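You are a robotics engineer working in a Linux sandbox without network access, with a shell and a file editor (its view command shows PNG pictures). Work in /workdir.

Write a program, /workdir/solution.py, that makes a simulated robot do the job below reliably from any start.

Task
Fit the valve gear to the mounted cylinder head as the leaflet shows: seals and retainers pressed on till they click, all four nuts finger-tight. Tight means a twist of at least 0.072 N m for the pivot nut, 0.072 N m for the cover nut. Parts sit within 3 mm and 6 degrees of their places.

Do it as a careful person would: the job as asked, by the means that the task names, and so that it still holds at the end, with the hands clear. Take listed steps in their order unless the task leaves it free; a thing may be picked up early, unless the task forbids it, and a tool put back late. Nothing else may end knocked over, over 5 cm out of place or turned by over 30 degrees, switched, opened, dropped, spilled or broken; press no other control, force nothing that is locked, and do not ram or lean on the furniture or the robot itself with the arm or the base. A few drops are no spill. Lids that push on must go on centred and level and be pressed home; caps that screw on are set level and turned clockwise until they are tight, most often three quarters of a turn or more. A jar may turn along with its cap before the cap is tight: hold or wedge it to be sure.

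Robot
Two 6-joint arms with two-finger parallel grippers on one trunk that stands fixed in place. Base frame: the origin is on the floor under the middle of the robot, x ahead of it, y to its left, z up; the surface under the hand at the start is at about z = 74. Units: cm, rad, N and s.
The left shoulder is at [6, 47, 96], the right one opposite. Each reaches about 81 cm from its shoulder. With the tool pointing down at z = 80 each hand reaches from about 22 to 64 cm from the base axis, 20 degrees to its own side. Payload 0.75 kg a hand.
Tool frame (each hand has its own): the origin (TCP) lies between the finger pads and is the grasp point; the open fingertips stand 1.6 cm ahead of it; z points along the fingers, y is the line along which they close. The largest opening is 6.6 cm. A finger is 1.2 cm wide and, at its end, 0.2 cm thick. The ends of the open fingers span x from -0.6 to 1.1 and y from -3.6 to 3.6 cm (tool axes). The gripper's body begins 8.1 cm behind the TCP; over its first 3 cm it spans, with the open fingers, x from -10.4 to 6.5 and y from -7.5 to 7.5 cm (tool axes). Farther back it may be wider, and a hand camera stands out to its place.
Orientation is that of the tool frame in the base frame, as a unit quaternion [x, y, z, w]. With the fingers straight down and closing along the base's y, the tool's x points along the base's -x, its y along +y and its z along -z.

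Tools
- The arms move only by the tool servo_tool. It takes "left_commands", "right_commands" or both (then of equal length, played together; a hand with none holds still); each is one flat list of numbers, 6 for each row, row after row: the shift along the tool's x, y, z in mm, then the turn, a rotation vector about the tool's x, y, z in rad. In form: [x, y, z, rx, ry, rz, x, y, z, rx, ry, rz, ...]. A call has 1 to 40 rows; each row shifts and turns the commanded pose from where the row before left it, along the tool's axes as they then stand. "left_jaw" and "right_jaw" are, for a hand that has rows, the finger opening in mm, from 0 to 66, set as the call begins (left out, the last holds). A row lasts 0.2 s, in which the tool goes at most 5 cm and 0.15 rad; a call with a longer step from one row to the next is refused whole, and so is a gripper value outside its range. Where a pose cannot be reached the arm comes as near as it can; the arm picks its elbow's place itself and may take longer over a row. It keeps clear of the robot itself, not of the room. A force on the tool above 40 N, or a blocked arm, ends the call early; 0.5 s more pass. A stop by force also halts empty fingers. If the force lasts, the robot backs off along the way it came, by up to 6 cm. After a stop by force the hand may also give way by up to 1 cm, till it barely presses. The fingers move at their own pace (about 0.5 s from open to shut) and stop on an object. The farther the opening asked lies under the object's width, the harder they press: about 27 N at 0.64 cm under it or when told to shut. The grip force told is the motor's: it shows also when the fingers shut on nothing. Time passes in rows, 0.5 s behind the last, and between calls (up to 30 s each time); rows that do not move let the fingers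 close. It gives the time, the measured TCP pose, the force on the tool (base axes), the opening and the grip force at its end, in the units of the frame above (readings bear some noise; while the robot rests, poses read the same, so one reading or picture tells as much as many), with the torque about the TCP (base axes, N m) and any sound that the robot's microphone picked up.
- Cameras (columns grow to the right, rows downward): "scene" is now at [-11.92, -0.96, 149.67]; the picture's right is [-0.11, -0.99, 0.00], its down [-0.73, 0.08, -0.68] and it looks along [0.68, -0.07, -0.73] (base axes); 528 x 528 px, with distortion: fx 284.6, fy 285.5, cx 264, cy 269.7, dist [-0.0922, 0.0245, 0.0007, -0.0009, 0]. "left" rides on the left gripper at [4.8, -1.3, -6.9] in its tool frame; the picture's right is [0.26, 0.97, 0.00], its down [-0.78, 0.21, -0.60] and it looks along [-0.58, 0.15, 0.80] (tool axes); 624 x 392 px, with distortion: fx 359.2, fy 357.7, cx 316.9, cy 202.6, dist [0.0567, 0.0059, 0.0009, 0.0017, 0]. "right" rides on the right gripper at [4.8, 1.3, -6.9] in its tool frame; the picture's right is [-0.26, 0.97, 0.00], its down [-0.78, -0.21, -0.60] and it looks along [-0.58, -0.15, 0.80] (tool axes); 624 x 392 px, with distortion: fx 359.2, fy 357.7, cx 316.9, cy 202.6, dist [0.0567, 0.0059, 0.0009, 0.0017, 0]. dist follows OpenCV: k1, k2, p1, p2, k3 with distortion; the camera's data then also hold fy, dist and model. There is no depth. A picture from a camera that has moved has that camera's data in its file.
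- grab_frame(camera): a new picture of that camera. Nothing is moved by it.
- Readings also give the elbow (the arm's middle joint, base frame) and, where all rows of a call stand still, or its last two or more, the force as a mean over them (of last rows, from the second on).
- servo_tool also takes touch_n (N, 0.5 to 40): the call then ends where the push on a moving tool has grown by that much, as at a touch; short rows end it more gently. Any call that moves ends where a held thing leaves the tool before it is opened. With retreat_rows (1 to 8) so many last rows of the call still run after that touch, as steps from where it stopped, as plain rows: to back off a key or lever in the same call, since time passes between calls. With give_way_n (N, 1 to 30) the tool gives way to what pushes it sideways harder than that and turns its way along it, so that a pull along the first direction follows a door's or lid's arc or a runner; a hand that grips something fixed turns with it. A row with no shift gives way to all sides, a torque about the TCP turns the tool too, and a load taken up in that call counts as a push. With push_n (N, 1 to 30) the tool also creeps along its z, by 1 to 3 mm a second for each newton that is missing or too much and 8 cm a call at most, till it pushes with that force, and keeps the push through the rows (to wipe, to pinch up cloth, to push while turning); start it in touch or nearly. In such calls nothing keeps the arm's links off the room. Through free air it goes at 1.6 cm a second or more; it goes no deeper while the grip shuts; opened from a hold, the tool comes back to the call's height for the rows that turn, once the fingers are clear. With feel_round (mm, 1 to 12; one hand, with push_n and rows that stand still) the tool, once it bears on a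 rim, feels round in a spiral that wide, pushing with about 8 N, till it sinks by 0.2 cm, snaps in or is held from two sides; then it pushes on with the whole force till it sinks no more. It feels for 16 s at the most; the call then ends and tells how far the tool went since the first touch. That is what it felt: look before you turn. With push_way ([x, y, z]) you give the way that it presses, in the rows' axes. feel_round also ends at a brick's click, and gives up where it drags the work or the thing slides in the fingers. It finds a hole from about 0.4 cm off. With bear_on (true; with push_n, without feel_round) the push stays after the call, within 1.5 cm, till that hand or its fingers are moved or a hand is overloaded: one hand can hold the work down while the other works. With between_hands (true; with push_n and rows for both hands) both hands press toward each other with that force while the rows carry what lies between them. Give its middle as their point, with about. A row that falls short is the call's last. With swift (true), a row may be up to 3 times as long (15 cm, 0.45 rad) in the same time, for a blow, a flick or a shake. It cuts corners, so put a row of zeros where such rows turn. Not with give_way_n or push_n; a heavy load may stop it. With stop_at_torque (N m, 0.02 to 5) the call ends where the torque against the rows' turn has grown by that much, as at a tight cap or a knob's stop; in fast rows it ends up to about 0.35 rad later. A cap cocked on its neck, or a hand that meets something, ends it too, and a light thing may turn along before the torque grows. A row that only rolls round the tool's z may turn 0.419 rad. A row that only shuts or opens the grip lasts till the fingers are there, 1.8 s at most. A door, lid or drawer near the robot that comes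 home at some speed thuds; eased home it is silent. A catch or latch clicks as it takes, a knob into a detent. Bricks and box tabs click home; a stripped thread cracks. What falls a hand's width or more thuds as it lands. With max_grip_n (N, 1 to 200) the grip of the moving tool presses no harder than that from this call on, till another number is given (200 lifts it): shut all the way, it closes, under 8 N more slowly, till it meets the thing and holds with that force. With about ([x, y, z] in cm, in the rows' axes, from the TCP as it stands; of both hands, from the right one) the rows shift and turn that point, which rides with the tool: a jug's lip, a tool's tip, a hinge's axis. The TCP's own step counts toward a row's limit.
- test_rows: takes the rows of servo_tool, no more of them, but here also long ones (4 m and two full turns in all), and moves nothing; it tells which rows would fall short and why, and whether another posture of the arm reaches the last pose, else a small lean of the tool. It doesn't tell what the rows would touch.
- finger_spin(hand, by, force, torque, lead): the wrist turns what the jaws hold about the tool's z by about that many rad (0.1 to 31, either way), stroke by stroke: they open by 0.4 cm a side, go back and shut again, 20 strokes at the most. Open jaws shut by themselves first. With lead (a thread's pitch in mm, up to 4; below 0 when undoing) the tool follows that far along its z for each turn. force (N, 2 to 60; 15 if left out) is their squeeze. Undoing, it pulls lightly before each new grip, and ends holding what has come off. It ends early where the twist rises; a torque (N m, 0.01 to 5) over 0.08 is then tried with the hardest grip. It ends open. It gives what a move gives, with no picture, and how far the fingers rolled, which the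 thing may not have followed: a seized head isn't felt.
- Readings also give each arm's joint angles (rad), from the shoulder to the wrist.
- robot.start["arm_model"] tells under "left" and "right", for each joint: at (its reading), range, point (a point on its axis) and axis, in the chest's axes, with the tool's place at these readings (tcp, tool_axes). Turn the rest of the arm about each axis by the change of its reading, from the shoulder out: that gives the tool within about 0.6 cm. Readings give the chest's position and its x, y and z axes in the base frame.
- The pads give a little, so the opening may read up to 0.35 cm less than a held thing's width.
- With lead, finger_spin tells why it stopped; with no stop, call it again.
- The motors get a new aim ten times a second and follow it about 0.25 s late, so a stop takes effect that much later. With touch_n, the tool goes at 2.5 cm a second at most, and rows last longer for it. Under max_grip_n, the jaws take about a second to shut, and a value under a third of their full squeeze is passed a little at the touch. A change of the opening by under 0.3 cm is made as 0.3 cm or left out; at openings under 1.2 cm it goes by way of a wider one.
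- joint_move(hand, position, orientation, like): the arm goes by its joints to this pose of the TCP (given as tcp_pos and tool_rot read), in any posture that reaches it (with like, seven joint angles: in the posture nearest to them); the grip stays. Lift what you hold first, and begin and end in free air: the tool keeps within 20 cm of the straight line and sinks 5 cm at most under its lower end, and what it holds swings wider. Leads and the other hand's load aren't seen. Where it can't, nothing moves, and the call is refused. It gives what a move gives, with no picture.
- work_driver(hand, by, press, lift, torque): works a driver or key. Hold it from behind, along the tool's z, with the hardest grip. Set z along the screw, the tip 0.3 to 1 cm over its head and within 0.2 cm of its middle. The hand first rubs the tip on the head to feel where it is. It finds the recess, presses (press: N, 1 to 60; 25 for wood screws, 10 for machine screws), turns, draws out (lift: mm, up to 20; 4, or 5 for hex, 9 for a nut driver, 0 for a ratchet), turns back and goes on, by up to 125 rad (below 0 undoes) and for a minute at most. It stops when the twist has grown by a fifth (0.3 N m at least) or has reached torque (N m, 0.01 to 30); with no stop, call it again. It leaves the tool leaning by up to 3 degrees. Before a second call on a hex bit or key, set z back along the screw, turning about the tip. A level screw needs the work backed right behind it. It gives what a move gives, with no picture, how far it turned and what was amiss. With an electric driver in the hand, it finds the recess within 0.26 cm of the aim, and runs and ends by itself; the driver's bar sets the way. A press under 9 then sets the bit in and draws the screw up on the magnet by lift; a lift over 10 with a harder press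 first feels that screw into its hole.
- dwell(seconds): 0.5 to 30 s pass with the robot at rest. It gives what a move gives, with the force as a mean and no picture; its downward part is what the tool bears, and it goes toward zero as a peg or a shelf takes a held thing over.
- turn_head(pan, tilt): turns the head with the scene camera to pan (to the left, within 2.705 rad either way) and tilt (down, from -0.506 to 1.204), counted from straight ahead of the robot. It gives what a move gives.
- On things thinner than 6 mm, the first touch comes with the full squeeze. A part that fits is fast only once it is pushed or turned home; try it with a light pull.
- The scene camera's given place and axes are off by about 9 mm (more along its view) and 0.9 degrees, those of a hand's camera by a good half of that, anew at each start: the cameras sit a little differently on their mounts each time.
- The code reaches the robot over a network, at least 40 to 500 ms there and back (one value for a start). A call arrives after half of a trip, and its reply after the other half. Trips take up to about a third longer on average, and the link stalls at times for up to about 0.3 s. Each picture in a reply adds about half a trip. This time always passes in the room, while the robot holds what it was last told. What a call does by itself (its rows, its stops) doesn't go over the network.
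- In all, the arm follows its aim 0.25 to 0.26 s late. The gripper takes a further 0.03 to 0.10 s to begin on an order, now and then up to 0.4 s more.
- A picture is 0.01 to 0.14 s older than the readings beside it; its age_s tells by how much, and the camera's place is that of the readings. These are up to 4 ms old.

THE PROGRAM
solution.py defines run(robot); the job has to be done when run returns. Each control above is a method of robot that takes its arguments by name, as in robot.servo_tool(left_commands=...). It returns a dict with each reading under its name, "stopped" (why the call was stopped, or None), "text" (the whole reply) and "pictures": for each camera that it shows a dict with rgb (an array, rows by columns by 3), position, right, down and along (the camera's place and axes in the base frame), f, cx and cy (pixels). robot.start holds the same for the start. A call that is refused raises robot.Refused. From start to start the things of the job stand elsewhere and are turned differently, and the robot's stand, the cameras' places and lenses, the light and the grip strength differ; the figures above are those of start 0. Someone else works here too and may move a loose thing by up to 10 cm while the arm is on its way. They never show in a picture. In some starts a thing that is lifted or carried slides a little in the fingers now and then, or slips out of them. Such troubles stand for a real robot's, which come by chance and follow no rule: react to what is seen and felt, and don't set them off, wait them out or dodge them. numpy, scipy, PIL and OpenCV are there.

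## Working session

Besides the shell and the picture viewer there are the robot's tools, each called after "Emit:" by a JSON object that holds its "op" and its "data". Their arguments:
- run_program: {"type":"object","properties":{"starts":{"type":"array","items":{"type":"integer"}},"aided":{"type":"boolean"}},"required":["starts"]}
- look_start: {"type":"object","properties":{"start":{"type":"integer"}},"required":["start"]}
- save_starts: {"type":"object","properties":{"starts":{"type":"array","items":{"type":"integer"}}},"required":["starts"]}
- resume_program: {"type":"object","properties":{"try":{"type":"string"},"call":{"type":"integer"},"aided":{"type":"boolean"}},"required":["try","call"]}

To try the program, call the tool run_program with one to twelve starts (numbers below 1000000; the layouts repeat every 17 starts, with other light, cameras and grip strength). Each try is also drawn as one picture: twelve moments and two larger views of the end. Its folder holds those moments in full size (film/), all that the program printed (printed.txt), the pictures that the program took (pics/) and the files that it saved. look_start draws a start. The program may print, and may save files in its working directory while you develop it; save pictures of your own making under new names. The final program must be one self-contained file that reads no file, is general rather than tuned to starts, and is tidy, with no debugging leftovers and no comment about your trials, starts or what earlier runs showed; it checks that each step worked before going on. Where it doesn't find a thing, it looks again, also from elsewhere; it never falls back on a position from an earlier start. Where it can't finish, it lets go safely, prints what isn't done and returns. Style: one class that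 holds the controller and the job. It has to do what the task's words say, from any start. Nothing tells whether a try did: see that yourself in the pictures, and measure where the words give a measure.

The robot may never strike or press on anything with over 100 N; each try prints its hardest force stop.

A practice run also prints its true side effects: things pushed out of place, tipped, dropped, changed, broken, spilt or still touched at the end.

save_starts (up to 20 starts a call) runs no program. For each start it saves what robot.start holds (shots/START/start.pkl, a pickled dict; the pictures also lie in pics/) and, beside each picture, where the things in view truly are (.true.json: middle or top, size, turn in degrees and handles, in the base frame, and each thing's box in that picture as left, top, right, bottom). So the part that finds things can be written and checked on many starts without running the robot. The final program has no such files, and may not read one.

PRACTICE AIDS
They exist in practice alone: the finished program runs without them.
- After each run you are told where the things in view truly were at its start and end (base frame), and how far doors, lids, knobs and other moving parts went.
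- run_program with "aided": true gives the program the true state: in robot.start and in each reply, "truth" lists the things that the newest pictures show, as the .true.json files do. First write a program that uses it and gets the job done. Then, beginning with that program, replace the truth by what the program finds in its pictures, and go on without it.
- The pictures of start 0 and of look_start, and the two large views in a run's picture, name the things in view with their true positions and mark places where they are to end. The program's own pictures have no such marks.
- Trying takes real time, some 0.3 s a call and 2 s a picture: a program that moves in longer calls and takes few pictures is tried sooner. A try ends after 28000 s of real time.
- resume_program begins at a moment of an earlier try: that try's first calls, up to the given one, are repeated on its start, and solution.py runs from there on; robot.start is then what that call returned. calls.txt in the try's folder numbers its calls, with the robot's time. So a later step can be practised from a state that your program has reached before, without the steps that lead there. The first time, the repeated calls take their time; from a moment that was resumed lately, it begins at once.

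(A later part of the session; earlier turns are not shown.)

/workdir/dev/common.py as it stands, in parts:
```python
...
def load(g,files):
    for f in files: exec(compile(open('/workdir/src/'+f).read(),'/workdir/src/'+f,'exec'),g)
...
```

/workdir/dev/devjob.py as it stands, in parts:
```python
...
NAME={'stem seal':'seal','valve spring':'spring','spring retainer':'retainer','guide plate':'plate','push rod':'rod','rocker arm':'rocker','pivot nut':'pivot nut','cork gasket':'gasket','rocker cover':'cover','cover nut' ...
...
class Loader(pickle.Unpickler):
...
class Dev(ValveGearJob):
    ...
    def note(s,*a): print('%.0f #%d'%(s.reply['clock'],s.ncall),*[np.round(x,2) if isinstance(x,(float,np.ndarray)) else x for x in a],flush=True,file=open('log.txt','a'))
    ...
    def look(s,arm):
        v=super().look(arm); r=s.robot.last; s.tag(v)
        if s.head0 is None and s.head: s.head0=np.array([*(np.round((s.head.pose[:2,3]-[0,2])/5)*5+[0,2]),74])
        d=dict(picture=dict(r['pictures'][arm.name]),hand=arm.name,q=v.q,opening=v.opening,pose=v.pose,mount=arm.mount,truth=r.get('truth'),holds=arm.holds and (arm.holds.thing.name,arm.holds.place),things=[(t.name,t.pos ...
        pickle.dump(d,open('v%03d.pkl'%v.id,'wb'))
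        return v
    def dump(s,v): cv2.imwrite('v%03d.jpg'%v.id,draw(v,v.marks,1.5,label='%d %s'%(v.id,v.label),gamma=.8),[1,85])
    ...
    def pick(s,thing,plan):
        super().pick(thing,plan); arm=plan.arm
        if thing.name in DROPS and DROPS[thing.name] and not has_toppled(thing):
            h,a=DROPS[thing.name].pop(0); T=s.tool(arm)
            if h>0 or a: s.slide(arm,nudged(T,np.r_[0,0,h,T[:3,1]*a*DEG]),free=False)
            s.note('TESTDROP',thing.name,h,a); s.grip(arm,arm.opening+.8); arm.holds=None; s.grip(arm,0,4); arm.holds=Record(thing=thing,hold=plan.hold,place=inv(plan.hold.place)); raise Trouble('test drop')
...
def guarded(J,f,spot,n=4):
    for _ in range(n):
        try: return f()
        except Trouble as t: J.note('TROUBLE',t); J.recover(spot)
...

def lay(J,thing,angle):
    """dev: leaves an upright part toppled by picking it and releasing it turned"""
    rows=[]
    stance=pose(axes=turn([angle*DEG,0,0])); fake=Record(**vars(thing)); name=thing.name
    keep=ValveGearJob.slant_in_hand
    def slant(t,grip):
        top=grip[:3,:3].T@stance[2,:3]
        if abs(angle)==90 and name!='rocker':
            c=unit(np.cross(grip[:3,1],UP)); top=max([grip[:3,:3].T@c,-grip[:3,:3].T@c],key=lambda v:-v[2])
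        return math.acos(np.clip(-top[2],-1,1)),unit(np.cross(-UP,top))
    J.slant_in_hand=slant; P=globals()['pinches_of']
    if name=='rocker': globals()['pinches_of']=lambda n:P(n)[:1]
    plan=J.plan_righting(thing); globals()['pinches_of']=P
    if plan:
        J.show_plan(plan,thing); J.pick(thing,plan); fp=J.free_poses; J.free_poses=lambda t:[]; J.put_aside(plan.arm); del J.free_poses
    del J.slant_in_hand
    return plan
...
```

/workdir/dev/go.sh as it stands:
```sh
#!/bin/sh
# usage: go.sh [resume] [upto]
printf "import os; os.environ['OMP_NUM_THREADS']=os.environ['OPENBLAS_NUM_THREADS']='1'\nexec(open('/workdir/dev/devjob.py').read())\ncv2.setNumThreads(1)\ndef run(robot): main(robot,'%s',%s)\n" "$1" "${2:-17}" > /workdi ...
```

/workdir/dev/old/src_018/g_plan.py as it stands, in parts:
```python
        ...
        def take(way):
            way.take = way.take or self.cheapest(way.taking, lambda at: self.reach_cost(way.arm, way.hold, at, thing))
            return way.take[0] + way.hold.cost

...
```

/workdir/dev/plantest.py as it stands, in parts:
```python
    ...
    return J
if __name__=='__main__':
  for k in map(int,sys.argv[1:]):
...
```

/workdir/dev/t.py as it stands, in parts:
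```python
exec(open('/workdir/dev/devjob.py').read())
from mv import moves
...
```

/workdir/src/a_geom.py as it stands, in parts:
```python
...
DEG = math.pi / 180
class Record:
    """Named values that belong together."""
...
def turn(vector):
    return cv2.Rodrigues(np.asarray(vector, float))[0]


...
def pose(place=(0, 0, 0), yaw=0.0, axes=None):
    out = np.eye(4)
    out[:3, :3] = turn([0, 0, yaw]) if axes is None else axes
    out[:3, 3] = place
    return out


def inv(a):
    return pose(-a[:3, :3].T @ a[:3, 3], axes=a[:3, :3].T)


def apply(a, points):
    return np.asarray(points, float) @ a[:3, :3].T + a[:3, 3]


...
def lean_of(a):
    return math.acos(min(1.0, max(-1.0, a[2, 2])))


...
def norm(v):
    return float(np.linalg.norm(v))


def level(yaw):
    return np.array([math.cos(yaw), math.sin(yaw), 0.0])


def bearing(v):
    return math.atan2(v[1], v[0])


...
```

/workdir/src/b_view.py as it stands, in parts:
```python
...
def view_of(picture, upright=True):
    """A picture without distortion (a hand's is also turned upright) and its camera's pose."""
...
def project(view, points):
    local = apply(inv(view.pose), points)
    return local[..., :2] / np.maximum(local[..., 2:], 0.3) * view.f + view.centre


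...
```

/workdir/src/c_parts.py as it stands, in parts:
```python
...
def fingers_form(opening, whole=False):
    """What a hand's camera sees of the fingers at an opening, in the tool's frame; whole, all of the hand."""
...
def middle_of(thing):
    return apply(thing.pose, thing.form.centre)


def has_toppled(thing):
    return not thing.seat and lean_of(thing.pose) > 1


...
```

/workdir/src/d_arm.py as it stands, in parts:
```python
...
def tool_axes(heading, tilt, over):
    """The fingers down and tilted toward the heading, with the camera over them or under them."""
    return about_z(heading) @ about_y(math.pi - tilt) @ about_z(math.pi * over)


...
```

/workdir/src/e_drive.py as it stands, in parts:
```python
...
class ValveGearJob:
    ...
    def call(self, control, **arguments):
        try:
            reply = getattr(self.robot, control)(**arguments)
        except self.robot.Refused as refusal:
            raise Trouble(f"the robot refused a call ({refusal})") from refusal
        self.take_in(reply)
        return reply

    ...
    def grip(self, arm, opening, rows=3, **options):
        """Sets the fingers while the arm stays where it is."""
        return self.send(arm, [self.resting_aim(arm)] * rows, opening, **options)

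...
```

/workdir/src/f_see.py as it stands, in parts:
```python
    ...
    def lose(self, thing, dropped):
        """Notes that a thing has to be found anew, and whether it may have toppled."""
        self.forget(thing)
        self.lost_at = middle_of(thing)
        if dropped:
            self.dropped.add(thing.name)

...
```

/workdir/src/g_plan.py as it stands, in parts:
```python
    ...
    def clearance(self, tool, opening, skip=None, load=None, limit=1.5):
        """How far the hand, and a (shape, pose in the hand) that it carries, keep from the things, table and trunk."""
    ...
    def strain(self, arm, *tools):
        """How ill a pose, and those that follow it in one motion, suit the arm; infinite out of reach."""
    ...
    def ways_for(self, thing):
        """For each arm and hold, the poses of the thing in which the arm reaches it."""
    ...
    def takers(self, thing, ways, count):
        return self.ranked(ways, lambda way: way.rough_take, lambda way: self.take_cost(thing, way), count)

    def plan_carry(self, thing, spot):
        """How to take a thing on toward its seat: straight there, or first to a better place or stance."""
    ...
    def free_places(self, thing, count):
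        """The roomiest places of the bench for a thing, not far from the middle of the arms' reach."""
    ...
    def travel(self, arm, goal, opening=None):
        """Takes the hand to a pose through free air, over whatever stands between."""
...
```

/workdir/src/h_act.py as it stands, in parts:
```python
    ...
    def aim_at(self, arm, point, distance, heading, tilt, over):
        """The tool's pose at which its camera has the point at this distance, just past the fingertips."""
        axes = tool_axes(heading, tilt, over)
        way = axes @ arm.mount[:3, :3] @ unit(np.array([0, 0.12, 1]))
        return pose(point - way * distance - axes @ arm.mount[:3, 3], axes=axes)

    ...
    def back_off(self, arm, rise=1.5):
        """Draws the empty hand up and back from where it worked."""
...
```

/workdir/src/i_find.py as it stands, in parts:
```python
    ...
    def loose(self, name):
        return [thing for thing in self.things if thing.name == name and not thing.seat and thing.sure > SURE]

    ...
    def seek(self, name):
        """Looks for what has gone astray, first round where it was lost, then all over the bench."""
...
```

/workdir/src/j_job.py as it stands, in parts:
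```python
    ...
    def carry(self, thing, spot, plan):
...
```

```bash
cd /workdir; cat > dev/crop.py <<'E'
exec(open('/workdir/dev/devjob.py').read())
def load_view(path):
    d=Loader(open(path,'rb')).load(); v=view_of(d['picture']); v.pose=d['pose']; v.held=[(fingers_form(round(d['opening'],2)),inv(d['mount']))]; v.d=d
    return v
def crop(v,point,half=2.5,size=300):
    c=project(v,np.array(point,float)); r=half*v.f/norm(point-v.pose[:3,3]); s=size/(2*r)
    M=np.array([[s,0,size/2-s*c[0]],[0,s,size/2-s*c[1]]]); im=cv2.warpAffine(v.rgb,M,(size,size),flags=cv2.INTER_CUBIC)
    return (255*(im.clip(0,255)/255)**.8).astype(np.uint8)[...,::-1].copy()
if __name__=='__main__':
    tiles=[]
    for a in sys.argv[1:]:
        run,n,name=a.split(':'); v=load_view('/workdir/runs/%s/v%03d.pkl'%(run,int(n)))
        for t in v.d['truth']:
            if NAME.get(t['name'])==name:
                im=crop(v,np.array(t['centre'])+[.35,-.3,0],3.8 if name in('rocker','plate') else 2.2); cv2.putText(im,'%s t%d d%d'%(n,t['tilt'],norm(t['centre']-v.pose[:3,3])),(4,16),0,.55,(0,255,255),1); tiles.append(im)
    while len(tiles)%5: tiles.append(0*tiles[0])
    cv2.imwrite('/workdir/dev/out.jpg',np.vstack([np.hstack(tiles[k:k+5]) for k in range(0,len(tiles),5)]))
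E
grep " v[0-9]" runs/031_start1/log.txt | grep -v "head\|sticks\|stand" | cut -c1-60 | awk '{print $3,$4,$5}' | uniq | tr '\n' ';'; python dev/crop.py 031_start1:46:retainer 031_start1:47:retainer 031_start1:50:retainer "031_start1:54:pivot nut" "031_start1:55:pivot nut" 031_start1:67:rocker 031_start1:68:rocker 031_start1:69:rocker 031_start1:70:rocker "031_start1:51:pivot nut" "031_start1:52:pivot nut"
```

```text
v31 seal score;v32 seal score;v33 seal score;v35 seal score;v35 rocker score;v36 seal score;v37 seal score;v39 spring score;v39 pivot nut;v40 spring score;v41 spring score;v43 spring score;v44 spring score;v45 spring score;v46 spring score;v47 retainer score;v47 cover nut;v48 retainer score;v49 retainer score;v51 pivot nut;v52 pivot nut;v53 pivot nut;v56 cover nut;v57 cover nut;v58 cover nut;v60 cover nut;v60 plate score;v61 cover nut;v62 cover nut;v64 rocker score;v64 gasket score;v65 rocker score;v66 rocker score;v68 rocker score;v69 rocker score;v71 plate score;v72 plate score;
```

View /workdir/dev/out.jpg

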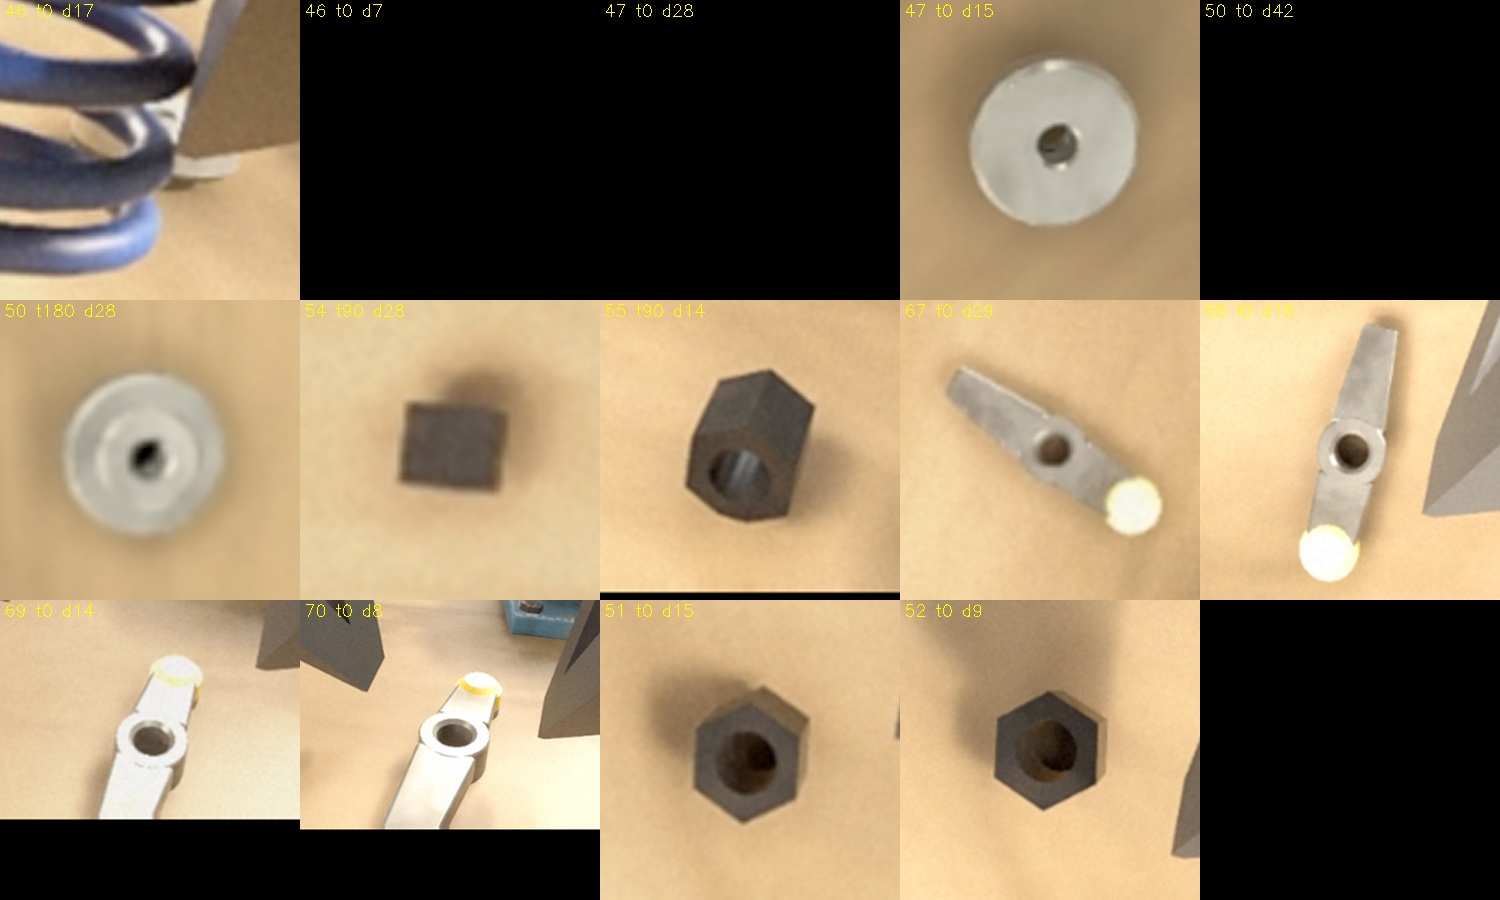

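```bash
cd /workdir; cat >> dev/devjob.py <<'E'

def photo_round(J,name,near):
    """dev: labelled views of a dropped part"""
    J.robot.grab_frame(camera='scene'); c=[t for t in J.truth if NAME.get(t['name'])==name]
    if not c: J.note('NOT IN SCENE'); return
    t=min(c,key=lambda t:norm(t['centre'][:2]-near[:2])); p=np.array(t['centre'])+(J.head.pose[:3,3]-J.head0)*[1,1,0]; ids=[]
    J.note('LANDED',name,t['centre'],'tilt',t['tilt'],'moved',norm((p-near)[:2]))
    arm=min(J.arms,key=lambda a:a.parked); rng=np.random.default_rng(J.ncall)
    for tilt,over,dist in((30,1,15),(5,0,15),(20,0,15),(20,0,15),(5,1,14),(0,0,26)):
        for k in range(30):
            tool=J.aim_at(arm,p,dist,bearing(p-arm.links.shoulder)+rng.uniform(-1.3,1.3),tilt*DEG,over)
            if J.strain(arm,tool)<3 and J.clearance(tool,6.6)>=1.5: J.travel(arm,tool,6.6); ids.append(J.look(arm).id); break
    json.dump(dict(name=name,truth=t,point=p.tolist(),ids=ids),open('stance_%03d.json'%J.npic,'w'))
def task_drop(J,names):
    rng=np.random.default_rng(int(J.head.pose[0,3]*1000))
    for name in names:
        spot=[s for s in J.seats if s.name==name][-1]
        def f():
            J.seek(name)
            rows=[(c,w,t) for t in J.loose(name) if not has_toppled(t) or name=='rod' for c,w in J.takers(t,J.ways_for(t),1)]
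            if not rows: return J.note('CANNOT TAKE',name)
            c,w,thing=min(rows,key=lambda r:r[0]); arm=w.arm; J.pick(thing,Record(arm=arm,hold=w.hold,start=w.take[1]))
            places=J.free_places(thing,6)
            for k in range(600):
                place=places[k//100%len(places)]; h=rng.uniform(1.5,7)
                axes=tool_axes(rng.uniform(-3,3),0,0)@turn(level(rng.uniform(0,6.3))*rng.uniform(25,70)*DEG)
                part=apply(pose(axes=axes)@arm.holds.place,thing.form.corners); tool=pose(place+[*-part.mean(0)[:2],h-part[:,2].min()],axes=axes)
                if J.strain(arm,tool)<2 and J.clearance(tool,6,thing)>1: break
            J.travel(arm,tool); J.note('DROP',name,h); thing.pose=tool@arm.holds.place; arm.holds=None; J.grip(arm,6.6); J.call('dwell',seconds=2); J.lose(thing,True); J.back_off(arm,4)
            photo_round(J,name,place)
        guarded(J,f,spot)
        for k in range(3):
            def g():
                J.seek(name); J.note('  truth',[(t['centre'],t['tilt'],t['yaw']) for t in J.truth if NAME.get(t['name'])==name],'belief',[(middle_of(t).round(1).tolist(),round(lean_of(t.pose)/DEG),round(t.sure,2)) for t in J.loose(name)])
                down=[t for t in J.loose(name) if has_toppled(t)]
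                if not down: return True
                plan=J.plan_carry(down[0],spot)
                if not plan: J.note('NO PLAN'); return True
                if plan.final: plan.end=None
                J.carry(down[0],spot,plan)
            if guarded(J,g,spot): break
E
sed -i 's/^def lay(J,thing,angle):/def lay(J,thing,angle):\n    try: return lay_(J,thing,angle)\n    finally: vars(J).pop("slant_in_hand",0); vars(J).pop("free_poses",0)\ndef lay_(J,thing,angle):/' dev/devjob.py
head -3 dev/common.py; dev/go.sh "" 0; sed -i 's/^def run/TASK=lambda J:task_drop(J,["retainer","rocker","pivot nut","cover nut","plate","retainer","rocker","pivot nut","cover nut","plate","seal","spring","rod"]); LIMIT=60\ndef run/' solution.py; cat solution.py
```

```text
import sys,glob,pickle,json
import numpy as np
np.set_printoptions(precision=2,suppress=True,linewidth=200)
import os; os.environ['OMP_NUM_THREADS']=os.environ['OPENBLAS_NUM_THREADS']='1'
exec(open('/workdir/dev/devjob.py').read())
cv2.setNumThreads(1)
TASK=lambda J:task_drop(J,["retainer","rocker","pivot nut","cover nut","plate","retainer","rocker","pivot nut","cover nut","plate","seal","spring","rod"]); LIMIT=60
def run(robot): main(robot,'',0)
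```

Emit:
{"op": "run_program", "data": {"starts": [0,3,11,12], "aided": true}}

```text
start 0: the program ran to its end; ended at 2368 s after 743 calls; force stops 0; side effects: none; picture: runs/032_start0/film.png
truly, at the start (base frame, cm): valve spring middle [29.8, 29.0, 75.5], turned 35.0 degrees; push rod middle [35.5, 21.0, 79.8], turned -90.0 degrees; rocker arm middle [25.1, -30.4, 74.5], turned 128.0 degrees; valve spring middle [39.3, -17.7, 75.5], turned -2.0 degrees; push rod middle [35.5, 17.0, 79.8], turned -90.0 degrees; rocker arm middle [32.1, -10.5, 74.5], turned -69.0 degrees; guide plate middle [32.9, -32.7, 74.8], turned 180.0 degrees; cork gasket middle [47.6, -27.0, 74.6], turned -92.0 degrees; rocker cover middle [45.6, 18.8, 77.5], turned 89.0 degrees; stem seal middle [36.9, 26.8, 74.4], turned 13.0 degrees; spring retainer middle [30.5, 2.7, 74.4], turned -173.0 degrees; spring retainer middle [24.7, -36.7, 74.4], turned -62.0 degrees; pivot nut middle [51.7, 8.1, 74.6], turned 44.0 degrees; pivot nut middle [30.3, 20.6, 74.6], turned -176.0 degrees; cover nut middle [55.9, -16.1, 74.5], turned -88.0 degrees; cover nut middle [40.4, 7.4, 74.5], turned 50.0 degrees
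truly, at the end (base frame, cm):

start 3: the program ran to its end; ended at 1260 s after 488 calls; force stops 0; side effects: vg rocker2 on the floor; picture: runs/032_start3/film.png
truly, at the start (base frame, cm): valve spring middle [42.1, 21.4, 75.5], turned 133.0 degrees; push rod middle [45.5, 31.0, 79.8], turned -90.0 degrees; rocker arm middle [42.9, -8.7, 74.5], turned -100.0 degrees; valve spring middle [50.3, 24.3, 75.5], turned 180.0 degrees; push rod middle [45.5, 27.0, 79.8], turned -90.0 degrees; rocker arm middle [34.6, -14.0, 74.5], turned 160.0 degrees; guide plate middle [45.1, -17.8, 74.8], turned -97.0 degrees; cork gasket middle [57.9, -8.9, 74.6], turned -88.0 degrees; rocker cover middle [60.5, 37.1, 77.5], turned 82.0 degrees; stem seal middle [62.9, 21.1, 74.4], turned -48.0 degrees; stem seal middle [37.0, -0.1, 74.4], turned -59.0 degrees; spring retainer middle [45.1, -3.5, 74.4], turned -38.0 degrees; spring retainer middle [34.9, 4.9, 74.4], turned -174.0 degrees; pivot nut middle [53.4, 16.1, 74.6], turned -165.0 degrees; pivot nut middle [35.3, -21.7, 74.6], turned 163.0 degrees; cover nut middle [58.6, 21.1, 74.5], turned -6.0 degrees
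truly, at the end (base frame, cm):

start 11: the program ran to its end; ended at 1707 s after 664 calls; force stops 0; side effects: none; picture: runs/032_start11/film.png
truly, at the start (base frame, cm): valve spring middle [31.4, 3.1, 75.5], turned -116.0 degrees; push rod middle [35.5, 26.0, 79.8], turned -90.0 degrees; rocker arm middle [57.2, -3.2, 74.5], turned 160.0 degrees; valve spring middle [36.1, -6.4, 75.5], turned 133.0 degrees; push rod middle [35.5, 22.0, 79.8], turned -90.0 degrees; rocker arm middle [35.3, -14.3, 74.5], turned 91.0 degrees; guide plate middle [35.8, -25.0, 74.8], turned -169.0 degrees; cork gasket middle [48.2, -18.5, 74.9], turned -90.0 degrees; rocker cover middle [52.7, 21.9, 77.5], turned -2.0 degrees; stem seal middle [33.6, -18.9, 74.4], turned -79.0 degrees; stem seal middle [53.1, -6.6, 74.4], turned 176.0 degrees; spring retainer middle [36.5, 15.0, 74.4], turned -6.0 degrees; spring retainer middle [43.3, -33.8, 74.4], turned 36.0 degrees; pivot nut middle [42.8, -7.0, 74.6], turned -105.0 degrees; pivot nut middle [54.4, 13.1, 74.6], turned 2.0 degrees; cover nut middle [35.0, -31.9, 74.5], turned 52.0 degrees
truly, at the end (base frame, cm): valve spring middle [31.5, -12.4, 75.5], turned 164.0 degrees; push rod middle [35.5, 26.0, 79.8], turned -90.0 degrees; rocker arm middle [34.0, -29.7, 74.5], turned -140.0 degrees; valve spring middle [35.9, -6.5, 75.5], turned 133.0 degrees; push rod middle [30.7, 6.4, 74.3], turned -133.0 degrees; rocker arm middle [25.4, -18.5, 74.5], turned 88.0 degrees; guide plate middle [29.4, 12.4, 74.8], turned 173.0 degrees; cork gasket middle [48.2, -18.5, 74.9], turned -90.0 degrees; rocker cover middle [52.7, 21.9, 77.5], turned -2.0 degrees; spring retainer middle [36.5, 15.0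, 74.4], turned -6.0 degrees; spring retainer middle [31.7, -6.7, 74.4], turned 114.0 degrees; cover nut middle [33.9, -24.4, 74.8], turned -135.0 degrees; orange banded socket middle [26.3, -50.5, 75.5], turned -90.0 degrees; pink banded socket middle [31.7, -53.3, 75.5], turned -90.0 degrees; bronze bush middle [33.5, 45.0, 74.6], turned -90.0 degrees; green banded socket middle [26.3, -56.1, 75.5], turned -90.0 degrees

start 12: the program ran to its end; ended at 1177 s after 437 calls; force stops 0; side effects: none; picture: runs/032_start12/film.png
truly, at the start (base frame, cm): valve spring middle [44.8, 32.6, 75.5], turned 176.0 degrees; push rod middle [35.5, 26.0, 79.8], turned -90.0 degrees; rocker arm middle [27.3, -19.2, 74.5], turned -78.0 degrees; valve spring middle [33.4, -5.1, 75.5], turned 73.0 degrees; push rod middle [35.5, 22.0, 79.8], turned -90.0 degrees; rocker arm middle [32.6, 9.6, 74.5], turned 161.0 degrees; guide plate middle [39.5, -31.6, 74.8], turned 19.0 degrees; cork gasket middle [48.1, -18.7, 74.9], turned -94.0 degrees; rocker cover middle [53.1, 17.1, 77.5], turned 85.0 degrees; stem seal middle [43.4, 26.2, 74.4], turned 132.0 degrees; stem seal middle [34.1, -20.9, 74.4], turned 147.0 degrees; spring retainer middle [27.1, -11.9, 74.4], turned 138.0 degrees; spring retainer middle [33.9, 1.9, 74.4], turned -38.0 degrees; pivot nut middle [25.5, 27.3, 74.6], turned -61.0 degrees; pivot nut middle [27.5, 16.5, 74.6], turned 156.0 degrees; cover nut middle [43.8, 19.6, 74.5], turned 121.0 degrees
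truly, at the end (base frame, cm):
```

```bash
cd /workdir; for s in 0 3; do echo == $s; grep -v "  v[0-9]\|finds\|explored\|CHECKP\|fingers \[" runs/032_start$s/log.txt | sed 's/np.float64//g' | cut -c1-210 | grep -v "gripped\|DROP" | head -120; done
```

```text
== 0
8 #5 head [44.73 -2.94] 0.76 leaflet [71.02  3.82] 0.95
118 #33    rod in stand 0.82 36.51
118 #33    rod in stand 0.78 29.56
238 #59 THINGS [('head', 1.0), ('leaflet', 1.0), ('gasket', (1.05)), ('rocker', (1.07)), ('retainer', (1.17)), ('spring', (1.12)), ('rocker', (1.01)), ('stand', 1.0), ('rod', 1.0), ('rod', 1.0), ('sticks', (0.8
252 #64 TROUBLE the retainer is no longer where it was
292 #83 LANDED retainer [34.8, -4.2, 74.4] tilt 180 moved 4.51
314 #93   truth [([34.8, -4.2, 74.4], 180, -105.0), ([24.7, -36.7, 74.4], 0, -62.0)] belief [([23.8, -36.4, 74.4], 0, (1.08)), ([33.9, -4.1, 74.4], 180, (0.98))]
314 #93 PLAN retainer [33.88 -4.1 ] right t135 A c8.6 at[0.2 0.3] h130>0 RIGHT
328 #96    stances retainer [0.97 0.94] 180.0
328 #96 TROUBLE the retainer lies otherwise than it seemed from afar
332 #98   truth [([34.8, -4.2, 74.4], 180, -105.0), ([24.7, -36.7, 74.4], 0, -62.0)] belief [([23.8, -36.4, 74.4], 0, (1.08)), ([33.9, -3.9, 74.5], 179, (0.98))]
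332 #98 PLAN retainer [33.89 -3.92] right t136 A c8.8 at[0.2 0.3] h130>0 RIGHT
337 #100    stances retainer [0.94 0.95] 178.87
337 #100 TROUBLE the retainer lies otherwise than it seemed from afar
342 #102   truth [([34.8, -4.2, 74.4], 180, -105.0), ([24.7, -36.7, 74.4], 0, -62.0)] belief [([23.8, -36.4, 74.4], 0, (1.08)), ([33.9, -4.0, 74.4], 179, (0.98))]
342 #102 PLAN retainer [33.88 -3.98] right t136 A c8.8 at[0.2 0.3] h130>0 RIGHT
348 #104    stances retainer [0.99 1.01] 178.59
348 #104 TROUBLE the retainer lies otherwise than it seemed from afar
352 #106   truth [([34.8, -4.2, 74.4], 180, -105.0), ([24.7, -36.7, 74.4], 0, -62.0)] belief [([23.8, -36.4, 74.4], 0, (1.08)), ([33.9, -4.0, 74.4], 178, (0.98))]
352 #106 PLAN retainer [33.85 -3.98] right t136 A c8.9 at[0.2 0.3] h130>0 RIGHT
358 #108    stances retainer [0.97 0.97] 178.36
360 #110    stances retainer [0.94 0.9 ] 178.29
391 #123   truth [([28.8, -5.9, 74.4], 0, 175.0), ([24.7, -36.7, 74.4], 0, -62.0)] belief [([23.8, -36.4, 74.4], 0, (1.08)), ([27.9, -5.7, 74.4], 0, (1.21))]
427 #137 LANDED rocker [30.9, -3.0, 74.9] tilt 90 moved 3.73
470 #153   truth [([25.1, -30.4, 74.5], 0, 128.0), ([30.9, -3.0, 74.9], 90, 31.0)] belief [([24.3, -30.4, 74.5], 0, (1.01)), ([26.6, -12.4, 74.8], 90, (0.84))]
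470 #153 PLAN rocker [ 26.8 -12.8] right t90 B c2.2 at[ 0.1 -0.5] h-145>0 RIGHT
481 #155    stances rocker [0. 0. 0. 0.] 90.0
481 #155 TROUBLE the rocker is no longer where it was
531 #168   truth [([25.1, -30.4, 74.5], 0, 128.0), ([30.9, -3.0, 74.9], 90, 31.0)] belief [([24.1, -30.4, 74.5], 180, (1.09))]
531 #168 PLAN rocker [ 24.08 -30.47] right t135 A c7.1 at[0.4 0. ] h38>0 RIGHT
542 #170    stances rocker [1.01 0.52 0.51 1.01] 180.0
546 #172    stances rocker [0.43 0.51 0.52 0.59] 178.05
623 #195   truth [([32.1, -17.4, 74.4], 177, 11.0), ([30.9, -3.0, 74.9], 90, 31.0)] belief [([31.2, -17.3, 74.5], 180, (1.07)), ([43.7, -42.9, 74.8], 90, (0.85))]
623 #195 PLAN rocker [ 31.16 -17.39] right t135 A c7.3 at[ 0.4 -0. ] h101>0 RIGHT
635 #197    stances rocker [1.08 0.58 0.52 1.09] 180.0
639 #199    stances rocker [0.8  0.56 0.27 0.99] 178.19
673 #212   truth [([34.1, -18.1, 74.9], 90, -90.0), ([31.0, -3.2, 74.9], 90, 27.0)] belief [([43.7, -42.9, 74.8], 90, (0.85)), ([33.2, -18.0, 74.8], 90, (1.13))]
673 #212 PLAN rocker [ 43.75 -43.38] right t90 A c2.2 at[-0.1  0.5] h-3>0 RIGHT
684 #214    stances rocker [0.25 0.77 0.8  0.36] 90.0
688 #216    stances rocker [0.14 0.4  0.3  0.19] 92.28
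697 #221 TROUBLE the fingers missed the rocker
723 #229   truth [([34.1, -18.1, 74.9], 90, -90.0), ([31.0, -3.2, 74.9], 90, 27.0)] belief [([33.2, -18.0, 74.8], 90, (1.13)), ([34.4, -43.4, 74.5], 180, (0.73))]
723 #229 PLAN rocker [ 32.69 -18.02] right t90 B c2.3 at[0.1 0.5] h-89>0 RIGHT
737 #231    stances rocker [0.51 0.93 1.06 0.53] 90.0
741 #233    stances rocker [0.41 0.81 1.02 0.53] 88.99
804 #261 LANDED pivot nut [32.2, -2.0, 74.7] tilt 90 moved 2.13
834 #275   truth [([32.2, -2.0, 74.7], 90, 109.0)] belief [([50.8, 8.3, 74.6], 0, (1.01)), ([31.4, -1.9, 74.7], 90, (0.94))]
834 #275 NO PLAN
880 #294 LANDED cover nut [36.0, 6.8, 74.5] tilt 180 moved 3.88
897 #304   truth [([36.0, 6.8, 74.5], 180, -138.0), ([40.4, 7.4, 74.5], 0, 50.0)] belief [([39.6, 7.5, 74.5], 0, (1.05)), ([35.1, 7.0, 74.5], 180, (1.26))]
897 #304 PLAN cover nut [35.09  6.97] left t135 A c9.5 at[ 0.3 -0.1] h-125>0 RIGHT
916 #307    stances cover nut [0.66 1.06 0.65] 180.0
919 #309    stances cover nut [0.58 0.89 0.48] 179.03
941 #320   !! servo_tool ['heard: thud']
942 #321   !! servo_tool ['heard: thud']
1003 #335   truth [([2.1, 17.2, 5.4], 107, -167.0), ([40.4, 7.4, 74.5], 0, 50.0)] belief [([39.6, 7.4, 74.5], 0, (1.05))]
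1038 #350 LANDED plate [32.0, 8.7, 74.8] tilt 0 moved 1.57
1128 #374   truth [([32.0, 8.7, 74.8], 0, 91.0)] belief [([31.2, 8.8, 74.8], 0, (1.08))]
1144 #376    stances retainer [0.19 0.13] 0.0
1144 #376 TROUBLE the retainer is no longer where it was
1211 #392    stances retainer [0.98 0.65] 0.0
1211 #392 TROUBLE the retainer is no longer where it was
1278 #408    stances retainer [1.   0.67] 0.0
1281 #410    stances retainer [0.96 0.67] 0.0
1310 #423 LANDED retainer [33.8, -9.5, 81.1] tilt 61 moved 0.33
1400 #446   truth [([33.8, -9.5, 81.1], 61, 161.0), ([24.7, -36.7, 74.4], 0, -62.0)] belief [([23.8, -36.6, 74.5], 0, (1.24)), ([34.5, -14.2, 74.4], 0, (1.13))]
1400 #446 CANNOT TAKE rocker
1400 #446   truth [([33.3, -23.3, 74.5], 0, 0.0), ([31.1, -3.7, 74.9], 90, 4.0)] belief [([34.4, -43.4, 74.5], 180, (0.73)), ([32.5, -23.1, 74.5], 169, (0.76)), ([30.2, -3.6, 74.8], 91, (1.18))]
1400 #446 PLAN rocker [ 34.44 -43.35] right t140 A c7.6 at[-0.3 -0. ] h2>0 RIGHT
1410 #449    stances rocker [0.27 0.58 0.54 0.37] 180.0
1410 #449 TROUBLE the rocker lies another way up than it seemed from afar
1413 #450   truth [([33.3, -23.3, 74.5], 0, 0.0), ([31.1, -3.7, 74.9], 90, 4.0)] belief [([32.5, -23.1, 74.5], 169, (0.76)), ([30.2, -3.6, 74.8], 91, (1.18)), ([36.2, -43.2, 74.8], 90, (0.73))]
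1413 #450 PLAN rocker [ 32.43 -23.07] right t132 A c7.6 at[-0.4 -0. ] h90>0 RIGHT
1418 #452    stances rocker [1.02 0.51 0.47 0.96] 168.93
1418 #452 TROUBLE the rocker lies another way up than it seemed from afar
1422 #453   truth [([33.3, -23.3, 74.5], 0, 0.0), ([31.1, -3.7, 74.9], 90, 4.0)] belief [([30.2, -3.6, 74.8], 91, (1.18)), ([36.2, -43.2, 74.8], 90, (0.73)), ([32.4, -23.3, 74.5], 0, (1.02))]
1422 #453 PLAN rocker [30.18 -4.13] left t91 B c3.8 at[-0.1 -0.5] h-177>0 RIGHT
1432 #456    stances rocker [0.45 0.86 0.9  0.51] 90.66
1432 #456 TROUBLE the rocker lies another way up than it seemed from afar
1435 #457   truth [([33.3, -23.3, 74.5], 0, 0.0), ([31.1, -3.7, 74.9], 90, 4.0)] belief [([36.2, -43.2, 74.8], 90, (0.73)), ([32.4, -23.3, 74.5], 0, (1.02)), ([30.5, -3.5, 74.8], 90, (1.18))]
1435 #457 PLAN rocker [ 36.25 -42.66] right t90 A c2.2 at[-0.1 -0.5] h-1>0 RIGHT
1443 #460    stances rocker [0.24 0.97 0.89 0.32] 90.0
1446 #462    stances rocker [0.29 0.65 0.55 0.4 ] 87.62
1446 #462 TROUBLE the rocker is no longer where it was
1508 #477   truth [([33.3, -23.3, 74.5], 0, 0.0), ([31.1, -3.7, 74.9], 90, 4.0)] belief [([32.4, -23.3, 74.5], 0, (1.02)), ([30.5, -3.5, 74.8], 90, (1.18)), ([33.3, -43.0, 74.8], 90, (0.87)), ([47.7, -42.9, 74.
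1508 #477 NO PLAN
1523 #480    stances pivot nut [0.99 0.59] 0.0
1526 #482    stances pivot nut [0.95 0.6 ] 0.0
1554 #493 LANDED pivot nut [32.2, -2.0, 74.7] tilt 90 moved 6.2
1646 #519   truth [([32.2, -2.0, 74.7], 90, 109.0)] belief [([25.8, 5.4, 74.7], 90, (1.0)), ([31.4, -2.0, 74.7], 90, (0.78))]
1646 #519 PLAN pivot nut [26.35  5.5 ] left t125 A c1.3 at[-0.  -0.3] h-174>0 RIGHT
1663 #521    stances pivot nut [0.79 0.69] 90.0
1663 #521 TROUBLE the pivot nut lies another way up than it seemed from afar
1666 #522   truth [([32.2, -2.0, 74.7], 90, 109.0)] belief [([31.4, -2.0, 74.7], 90, (0.78)), ([25.6, 5.3, 74.6], 0, (1.0))]
1666 #522 NO PLAN
1671 #524    stances cover nut [1.06 0.66 0.53] 0.0
1675 #526    stances cover nut [1.   0.69 0.62] 0.0
1695 #536 LANDED cover nut [40.4, 7.4, 74.5] tilt 0 moved 7.77
1782 #556   truth [([40.4, 7.4, 74.5], 0, 50.0)] belief [([34.1, 1.9, 74.5], 0, (0.92))]
1791 #558    stances plate [0.89 0.49 0.41 0.44] 0.01
1795 #560    stances plate [0.8  0.33 0.37 0.37] 0.01
1818 #570 LANDED plate [32.0, 8.7, 74.8] tilt 0 moved 20.05
1898 #591   truth [([32.0, 8.7, 74.8], 0, 91.0)] belief [([26.3, -11.2, 74.8], 0, (1.02))]
1937 #606 LANDED seal [24.3, 15.7, 74.4] tilt 0 moved 13.11
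2016 #624   truth [([36.9, 26.8, 74.4], 0, 13.0), ([24.3, 15.7, 74.4], 0, -6.0)] belief [([23.5, 15.9, 74.4], 0, (1.04)), ([35.8, 11.2, 74.6], 90, (1.07))]
2016 #624 PLAN seal [35.6  10.79] left t100 B c1.7 at[ 0.  -0.5] h62>0 RIGHT
2026 #626    stances seal [0.61 0.95] 90.0
2029 #628    stances seal [0.56 0.79] 90.61
2108 #652   truth [([36.9, 26.8, 74.4], 0, 13.0), ([24.3, 15.7, 74.4], 0, -6.0)] belief [([23.5, 15.9, 74.4], 0, (1.04)), ([21.8, 9.9, 74.6], 90, (0.98))]
2108 #652 NO PLAN
2148 #667 LANDED spring [29.8, 29.0, 75.5] tilt 0 moved 21.54
2164 #671   truth [([29.8, 29.0, 75.5], 0, 35.0), ([39.3, -17.7, 75.5], 0, -2.0)] belief [([29.0, 29.1, 75.5], 0, (1.11)), ([33.1, 8.9, 75.1], 90, (0.89))]
2164 #671 PLAN spring [34.61  8.6 ] left t50 B c1.5 at[ 0.  -0.4] h167>0 RIGHT
2182 #674    stances spring [0.47 0.88] 90.0
2186 #676    stances spring [0.45 0.71] 83.49
2209 #688   truth [([29.8, 29.0, 75.5], 0, 35.0), ([35.1, 8.0, 75.5], 0, 84.0)] belief [([29.0, 29.1, 75.5], 0, (1.11)), ([34.3, 8.3, 75.5], 0, 1.0)]
2242 #702 LANDED rod [36.0, -4.5, 74.3] tilt 90 moved 4.53
2264 #712    rod in stand 0.0 0.0
2277 #714   truth [([35.5, 21.0, 79.8], 0, -90.0), ([36.0, -4.5, 74.3], 90, 14.0)] belief [([34.6, 21.2, 79.9], 0, 1.0), ([35.1, -4.4, 74.3], 90, (0.89))]
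2277 #714 PLAN rod [36.5  -9.65] right t50 B c5.4 at[0. 0.] h-76>0 
== 3
8 #5 head [54.54  4.97] 0.72 leaflet [81.33 -2.58] 0.98
82 #27    rod in stand 0.84 73.41
82 #27    rod in stand 0.77 41.08
208 #60 THINGS [('head', 1.0), ('leaflet', 1.0), ('sticks', (1.07)), ('plate', (1.07)), ('stand', 1.0), ('retainer', (1.17)), ('seal', (1.0)), ('rod', 1.0), ('rod', 1.0), ('gasket', (1.05)), ('retainer', (1.11)
246 #77 LANDED retainer [46.0, 4.7, 74.4] tilt 180 moved 4.54
265 #87   truth [([46.0, 4.7, 74.4], 180, -1.0), ([34.9, 4.9, 74.4], 0, -174.0)] belief [([35.1, 4.3, 74.4], 0, (1.17)), ([46.1, 4.0, 74.4], 0, (1.19))]
284 #98   !! servo_tool ['heard: thud']
290 #101 LANDED rocker [42.9, -8.7, 74.5] tilt 0 moved 9.26
363 #125   truth [([42.9, -8.7, 74.5], 0, -100.0)] belief [([42.9, -9.3, 74.5], 0, (1.09)), ([67.5, -23.7, 74.8], 90, (0.8))]
363 #125 NO PLAN
394 #139 LANDED pivot nut [44.9, -2.7, 74.7] tilt 90 moved 3.26
438 #155   truth [([44.9, -2.7, 74.7], 90, -93.0)] belief [([53.6, 15.3, 74.6], 0, (1.05)), ([44.9, -3.2, 74.7], 90, (0.87))]
438 #155 PLAN pivot nut [45.39 -2.89] right t70 A c1.2 at[ 0.  -0.5] h-144>0 RIGHT
456 #158    stances pivot nut [0. 0.] 90.0
459 #160    stances pivot nut [0.63 0.79] 90.05
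492 #175   truth [([37.2, -16.1, 74.6], 180, -87.0)] belief [([53.6, 15.3, 74.6], 0, (1.05)), ([37.1, -16.6, 74.6], 0, (1.0))]
506 #180 TROUBLE the cover nut is no longer where it was
553 #199 LANDED cover nut [48.3, -6.3, 74.8] tilt 106 moved 7.82
568 #207   truth [([48.3, -6.3, 74.8], 106, 14.0), ([45.7, 14.7, 74.5], 0, -41.0)] belief [([45.9, 14.1, 74.5], 0, (0.91)), ([48.3, -6.9, 74.8], 105, (0.82))]
568 #207 PLAN cover nut [48.29 -6.44] right t75 A c2.0 at[ 0.  -0.5] h-90>0 RIGHT
583 #210    stances cover nut [0.52 0.59 0.94] 105.0
586 #212    stances cover nut [0.43 0.59 0.74] 102.32
612 #226   truth [([34.2, -7.7, 74.5], 0, -24.0), ([45.7, 14.7, 74.5], 0, -41.0)] belief [([45.9, 14.1, 74.5], 0, (0.91)), ([34.1, -8.1, 74.5], 0, (1.09))]
644 #240 LANDED plate [36.8, 14.0, 74.8] tilt 0 moved 0.9
666 #248   truth [([36.8, 14.0, 74.8], 0, 82.0)] belief [([37.0, 13.5, 74.8], 0, (1.02))]
686 #251    stances retainer [1.   0.72] 0.0
689 #253    stances retainer [0.82 0.59] 0.0
706 #263 LANDED retainer [33.1, 2.3, 74.4] tilt 0 moved 2.13
742 #277   truth [([46.0, 4.7, 74.4], 180, -1.0), ([33.1, 2.3, 74.4], 0, 117.0)] belief [([46.1, 4.0, 74.4], 0, (1.19)), ([33.1, 1.9, 74.4], 0, (1.06))]
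758 #280    stances rocker [1.01 0.58 0.48 1.06] 0.0
758 #280 TROUBLE the rocker lies another way up than it seemed from afar
760 #281 CANNOT TAKE rocker
760 #281   truth [([42.9, -8.7, 74.5], 0, -100.0)] belief [([67.5, -23.7, 74.8], 90, (0.8)), ([53.2, -1.8, 74.9], 90, (0.74)), ([52.3, -20.3, 74.8], 90, (0.83)), ([42.9, -9.4, 74.5], 180, (1.09))]
760 #281 NO PLAN
763 #283    stances pivot nut [1.05 0.63] 0.0
766 #285    stances pivot nut [1.04 0.64] 0.0
789 #299 LANDED pivot nut [39.6, 6.1, 74.7] tilt 90 moved 0.81
815 #311   truth [([39.6, 6.1, 74.7], 90, 104.0)] belief [([53.6, 15.3, 74.6], 0, (1.05)), ([39.6, 5.5, 74.7], 90, (0.96))]
815 #311 PLAN pivot nut [40.18  5.67] right t60 A c1.1 at[ 0.  -0.4] h-166>0 RIGHT
830 #313    stances pivot nut [0.6  0.77] 90.0
833 #315    stances pivot nut [0.61 0.83] 90.75
867 #329   truth [([36.0, -18.2, 74.6], 0, -159.0)] belief [([53.6, 15.3, 74.6], 0, (1.05)), ([35.7, -18.6, 74.6], 0, (0.99))]
880 #331    stances cover nut [1.03 0.77 0.71] 0.0
882 #333    stances cover nut [1.02 0.71 0.65] 0.0
904 #343 LANDED cover nut [47.9, -5.8, 74.8] tilt 106 moved 7.22
943 #357   truth [([47.9, -5.8, 74.8], 106, 113.0), ([45.7, 14.7, 74.5], 0, -41.0)] belief [([45.9, 14.1, 74.5], 0, (1.0)), ([47.8, -6.4, 74.8], 105, (0.82))]
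943 #357 PLAN cover nut [48.24 -6.29] right t75 A c2.0 at[ 0.  -0.5] h-167>0 RIGHT
952 #359    stances cover nut [0.56 0.57 0.93] 105.0
955 #361    stances cover nut [0.43 0.5  0.79] 105.46
982 #376   truth [([40.7, -14.3, 74.5], 0, 36.0), ([45.7, 14.7, 74.5], 0, -41.0)] belief [([45.9, 14.1, 74.5], 0, (1.0)), ([40.4, -14.8, 74.5], 0, (0.95))]
982 #376 CANNOT TAKE plate
982 #376   truth [([36.8, 14.0, 74.8], 0, 82.0)] belief [([36.9, 12.8, 74.7], 176, (1.06))]
982 #376 PLAN plate [37.97 12.74] left t131 A c6.3 at[1.1 0.4] h-99>0 RIGHT
996 #379    stances plate [1.01 0.52 0.4  0.39] 175.73
996 #379 TROUBLE the plate lies another way up than it seemed from afar
999 #380   truth [([36.8, 14.0, 74.8], 0, 82.0)] belief [([37.1, 13.4, 74.8], 0, (1.06))]
1033 #396 LANDED seal [38.8, -0.6, 76.9] tilt 30 moved 0.51
1067 #410   truth [([38.8, -0.6, 76.9], 30, 169.0)] belief [([63.2, 20.3, 74.4], 0, (1.05)), ([40.1, 0.8, 74.4], 0, (1.1))]
1103 #426 LANDED spring [42.1, 21.4, 75.5] tilt 0 moved 25.78
1134 #440   truth [([42.1, 21.4, 75.5], 0, 133.0), ([50.3, 24.3, 75.5], 0, 180.0)] belief [([42.3, 21.0, 75.5], 0, (1.08)), ([36.8, -3.0, 75.1], 90, (0.93))]
1134 #440 PLAN spring [37.62 -1.73] left t120 A c1.1 at[ 0.  -0.4] h-123>0 RIGHT
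1145 #442    stances spring [0.74 0.85] 90.0
1148 #444    stances spring [0.33 0.82] 91.68
1174 #457   truth [([42.1, 21.4, 75.5], 0, 133.0), ([50.3, 24.3, 75.5], 0, 180.0)] belief [([42.3, 21.0, 75.5], 0, (1.08)), ([36.6, 20.8, 75.5], 0, (0.98))]
1210 #472 LANDED rod [45.5, 27.0, 79.8] tilt 0 moved 30.76
1248 #486   truth [([45.5, 31.0, 79.8], 0, -90.0), ([45.5, 27.0, 79.8], 0, -90.0)] belief [([45.9, 26.3, 79.9], 0, 1.0), ([35.1, -4.3, 74.3], 90, (0.99))]
1248 #486 NO PLAN
1260 #488 FINISHED
1260 #488 cpu 209.68
```

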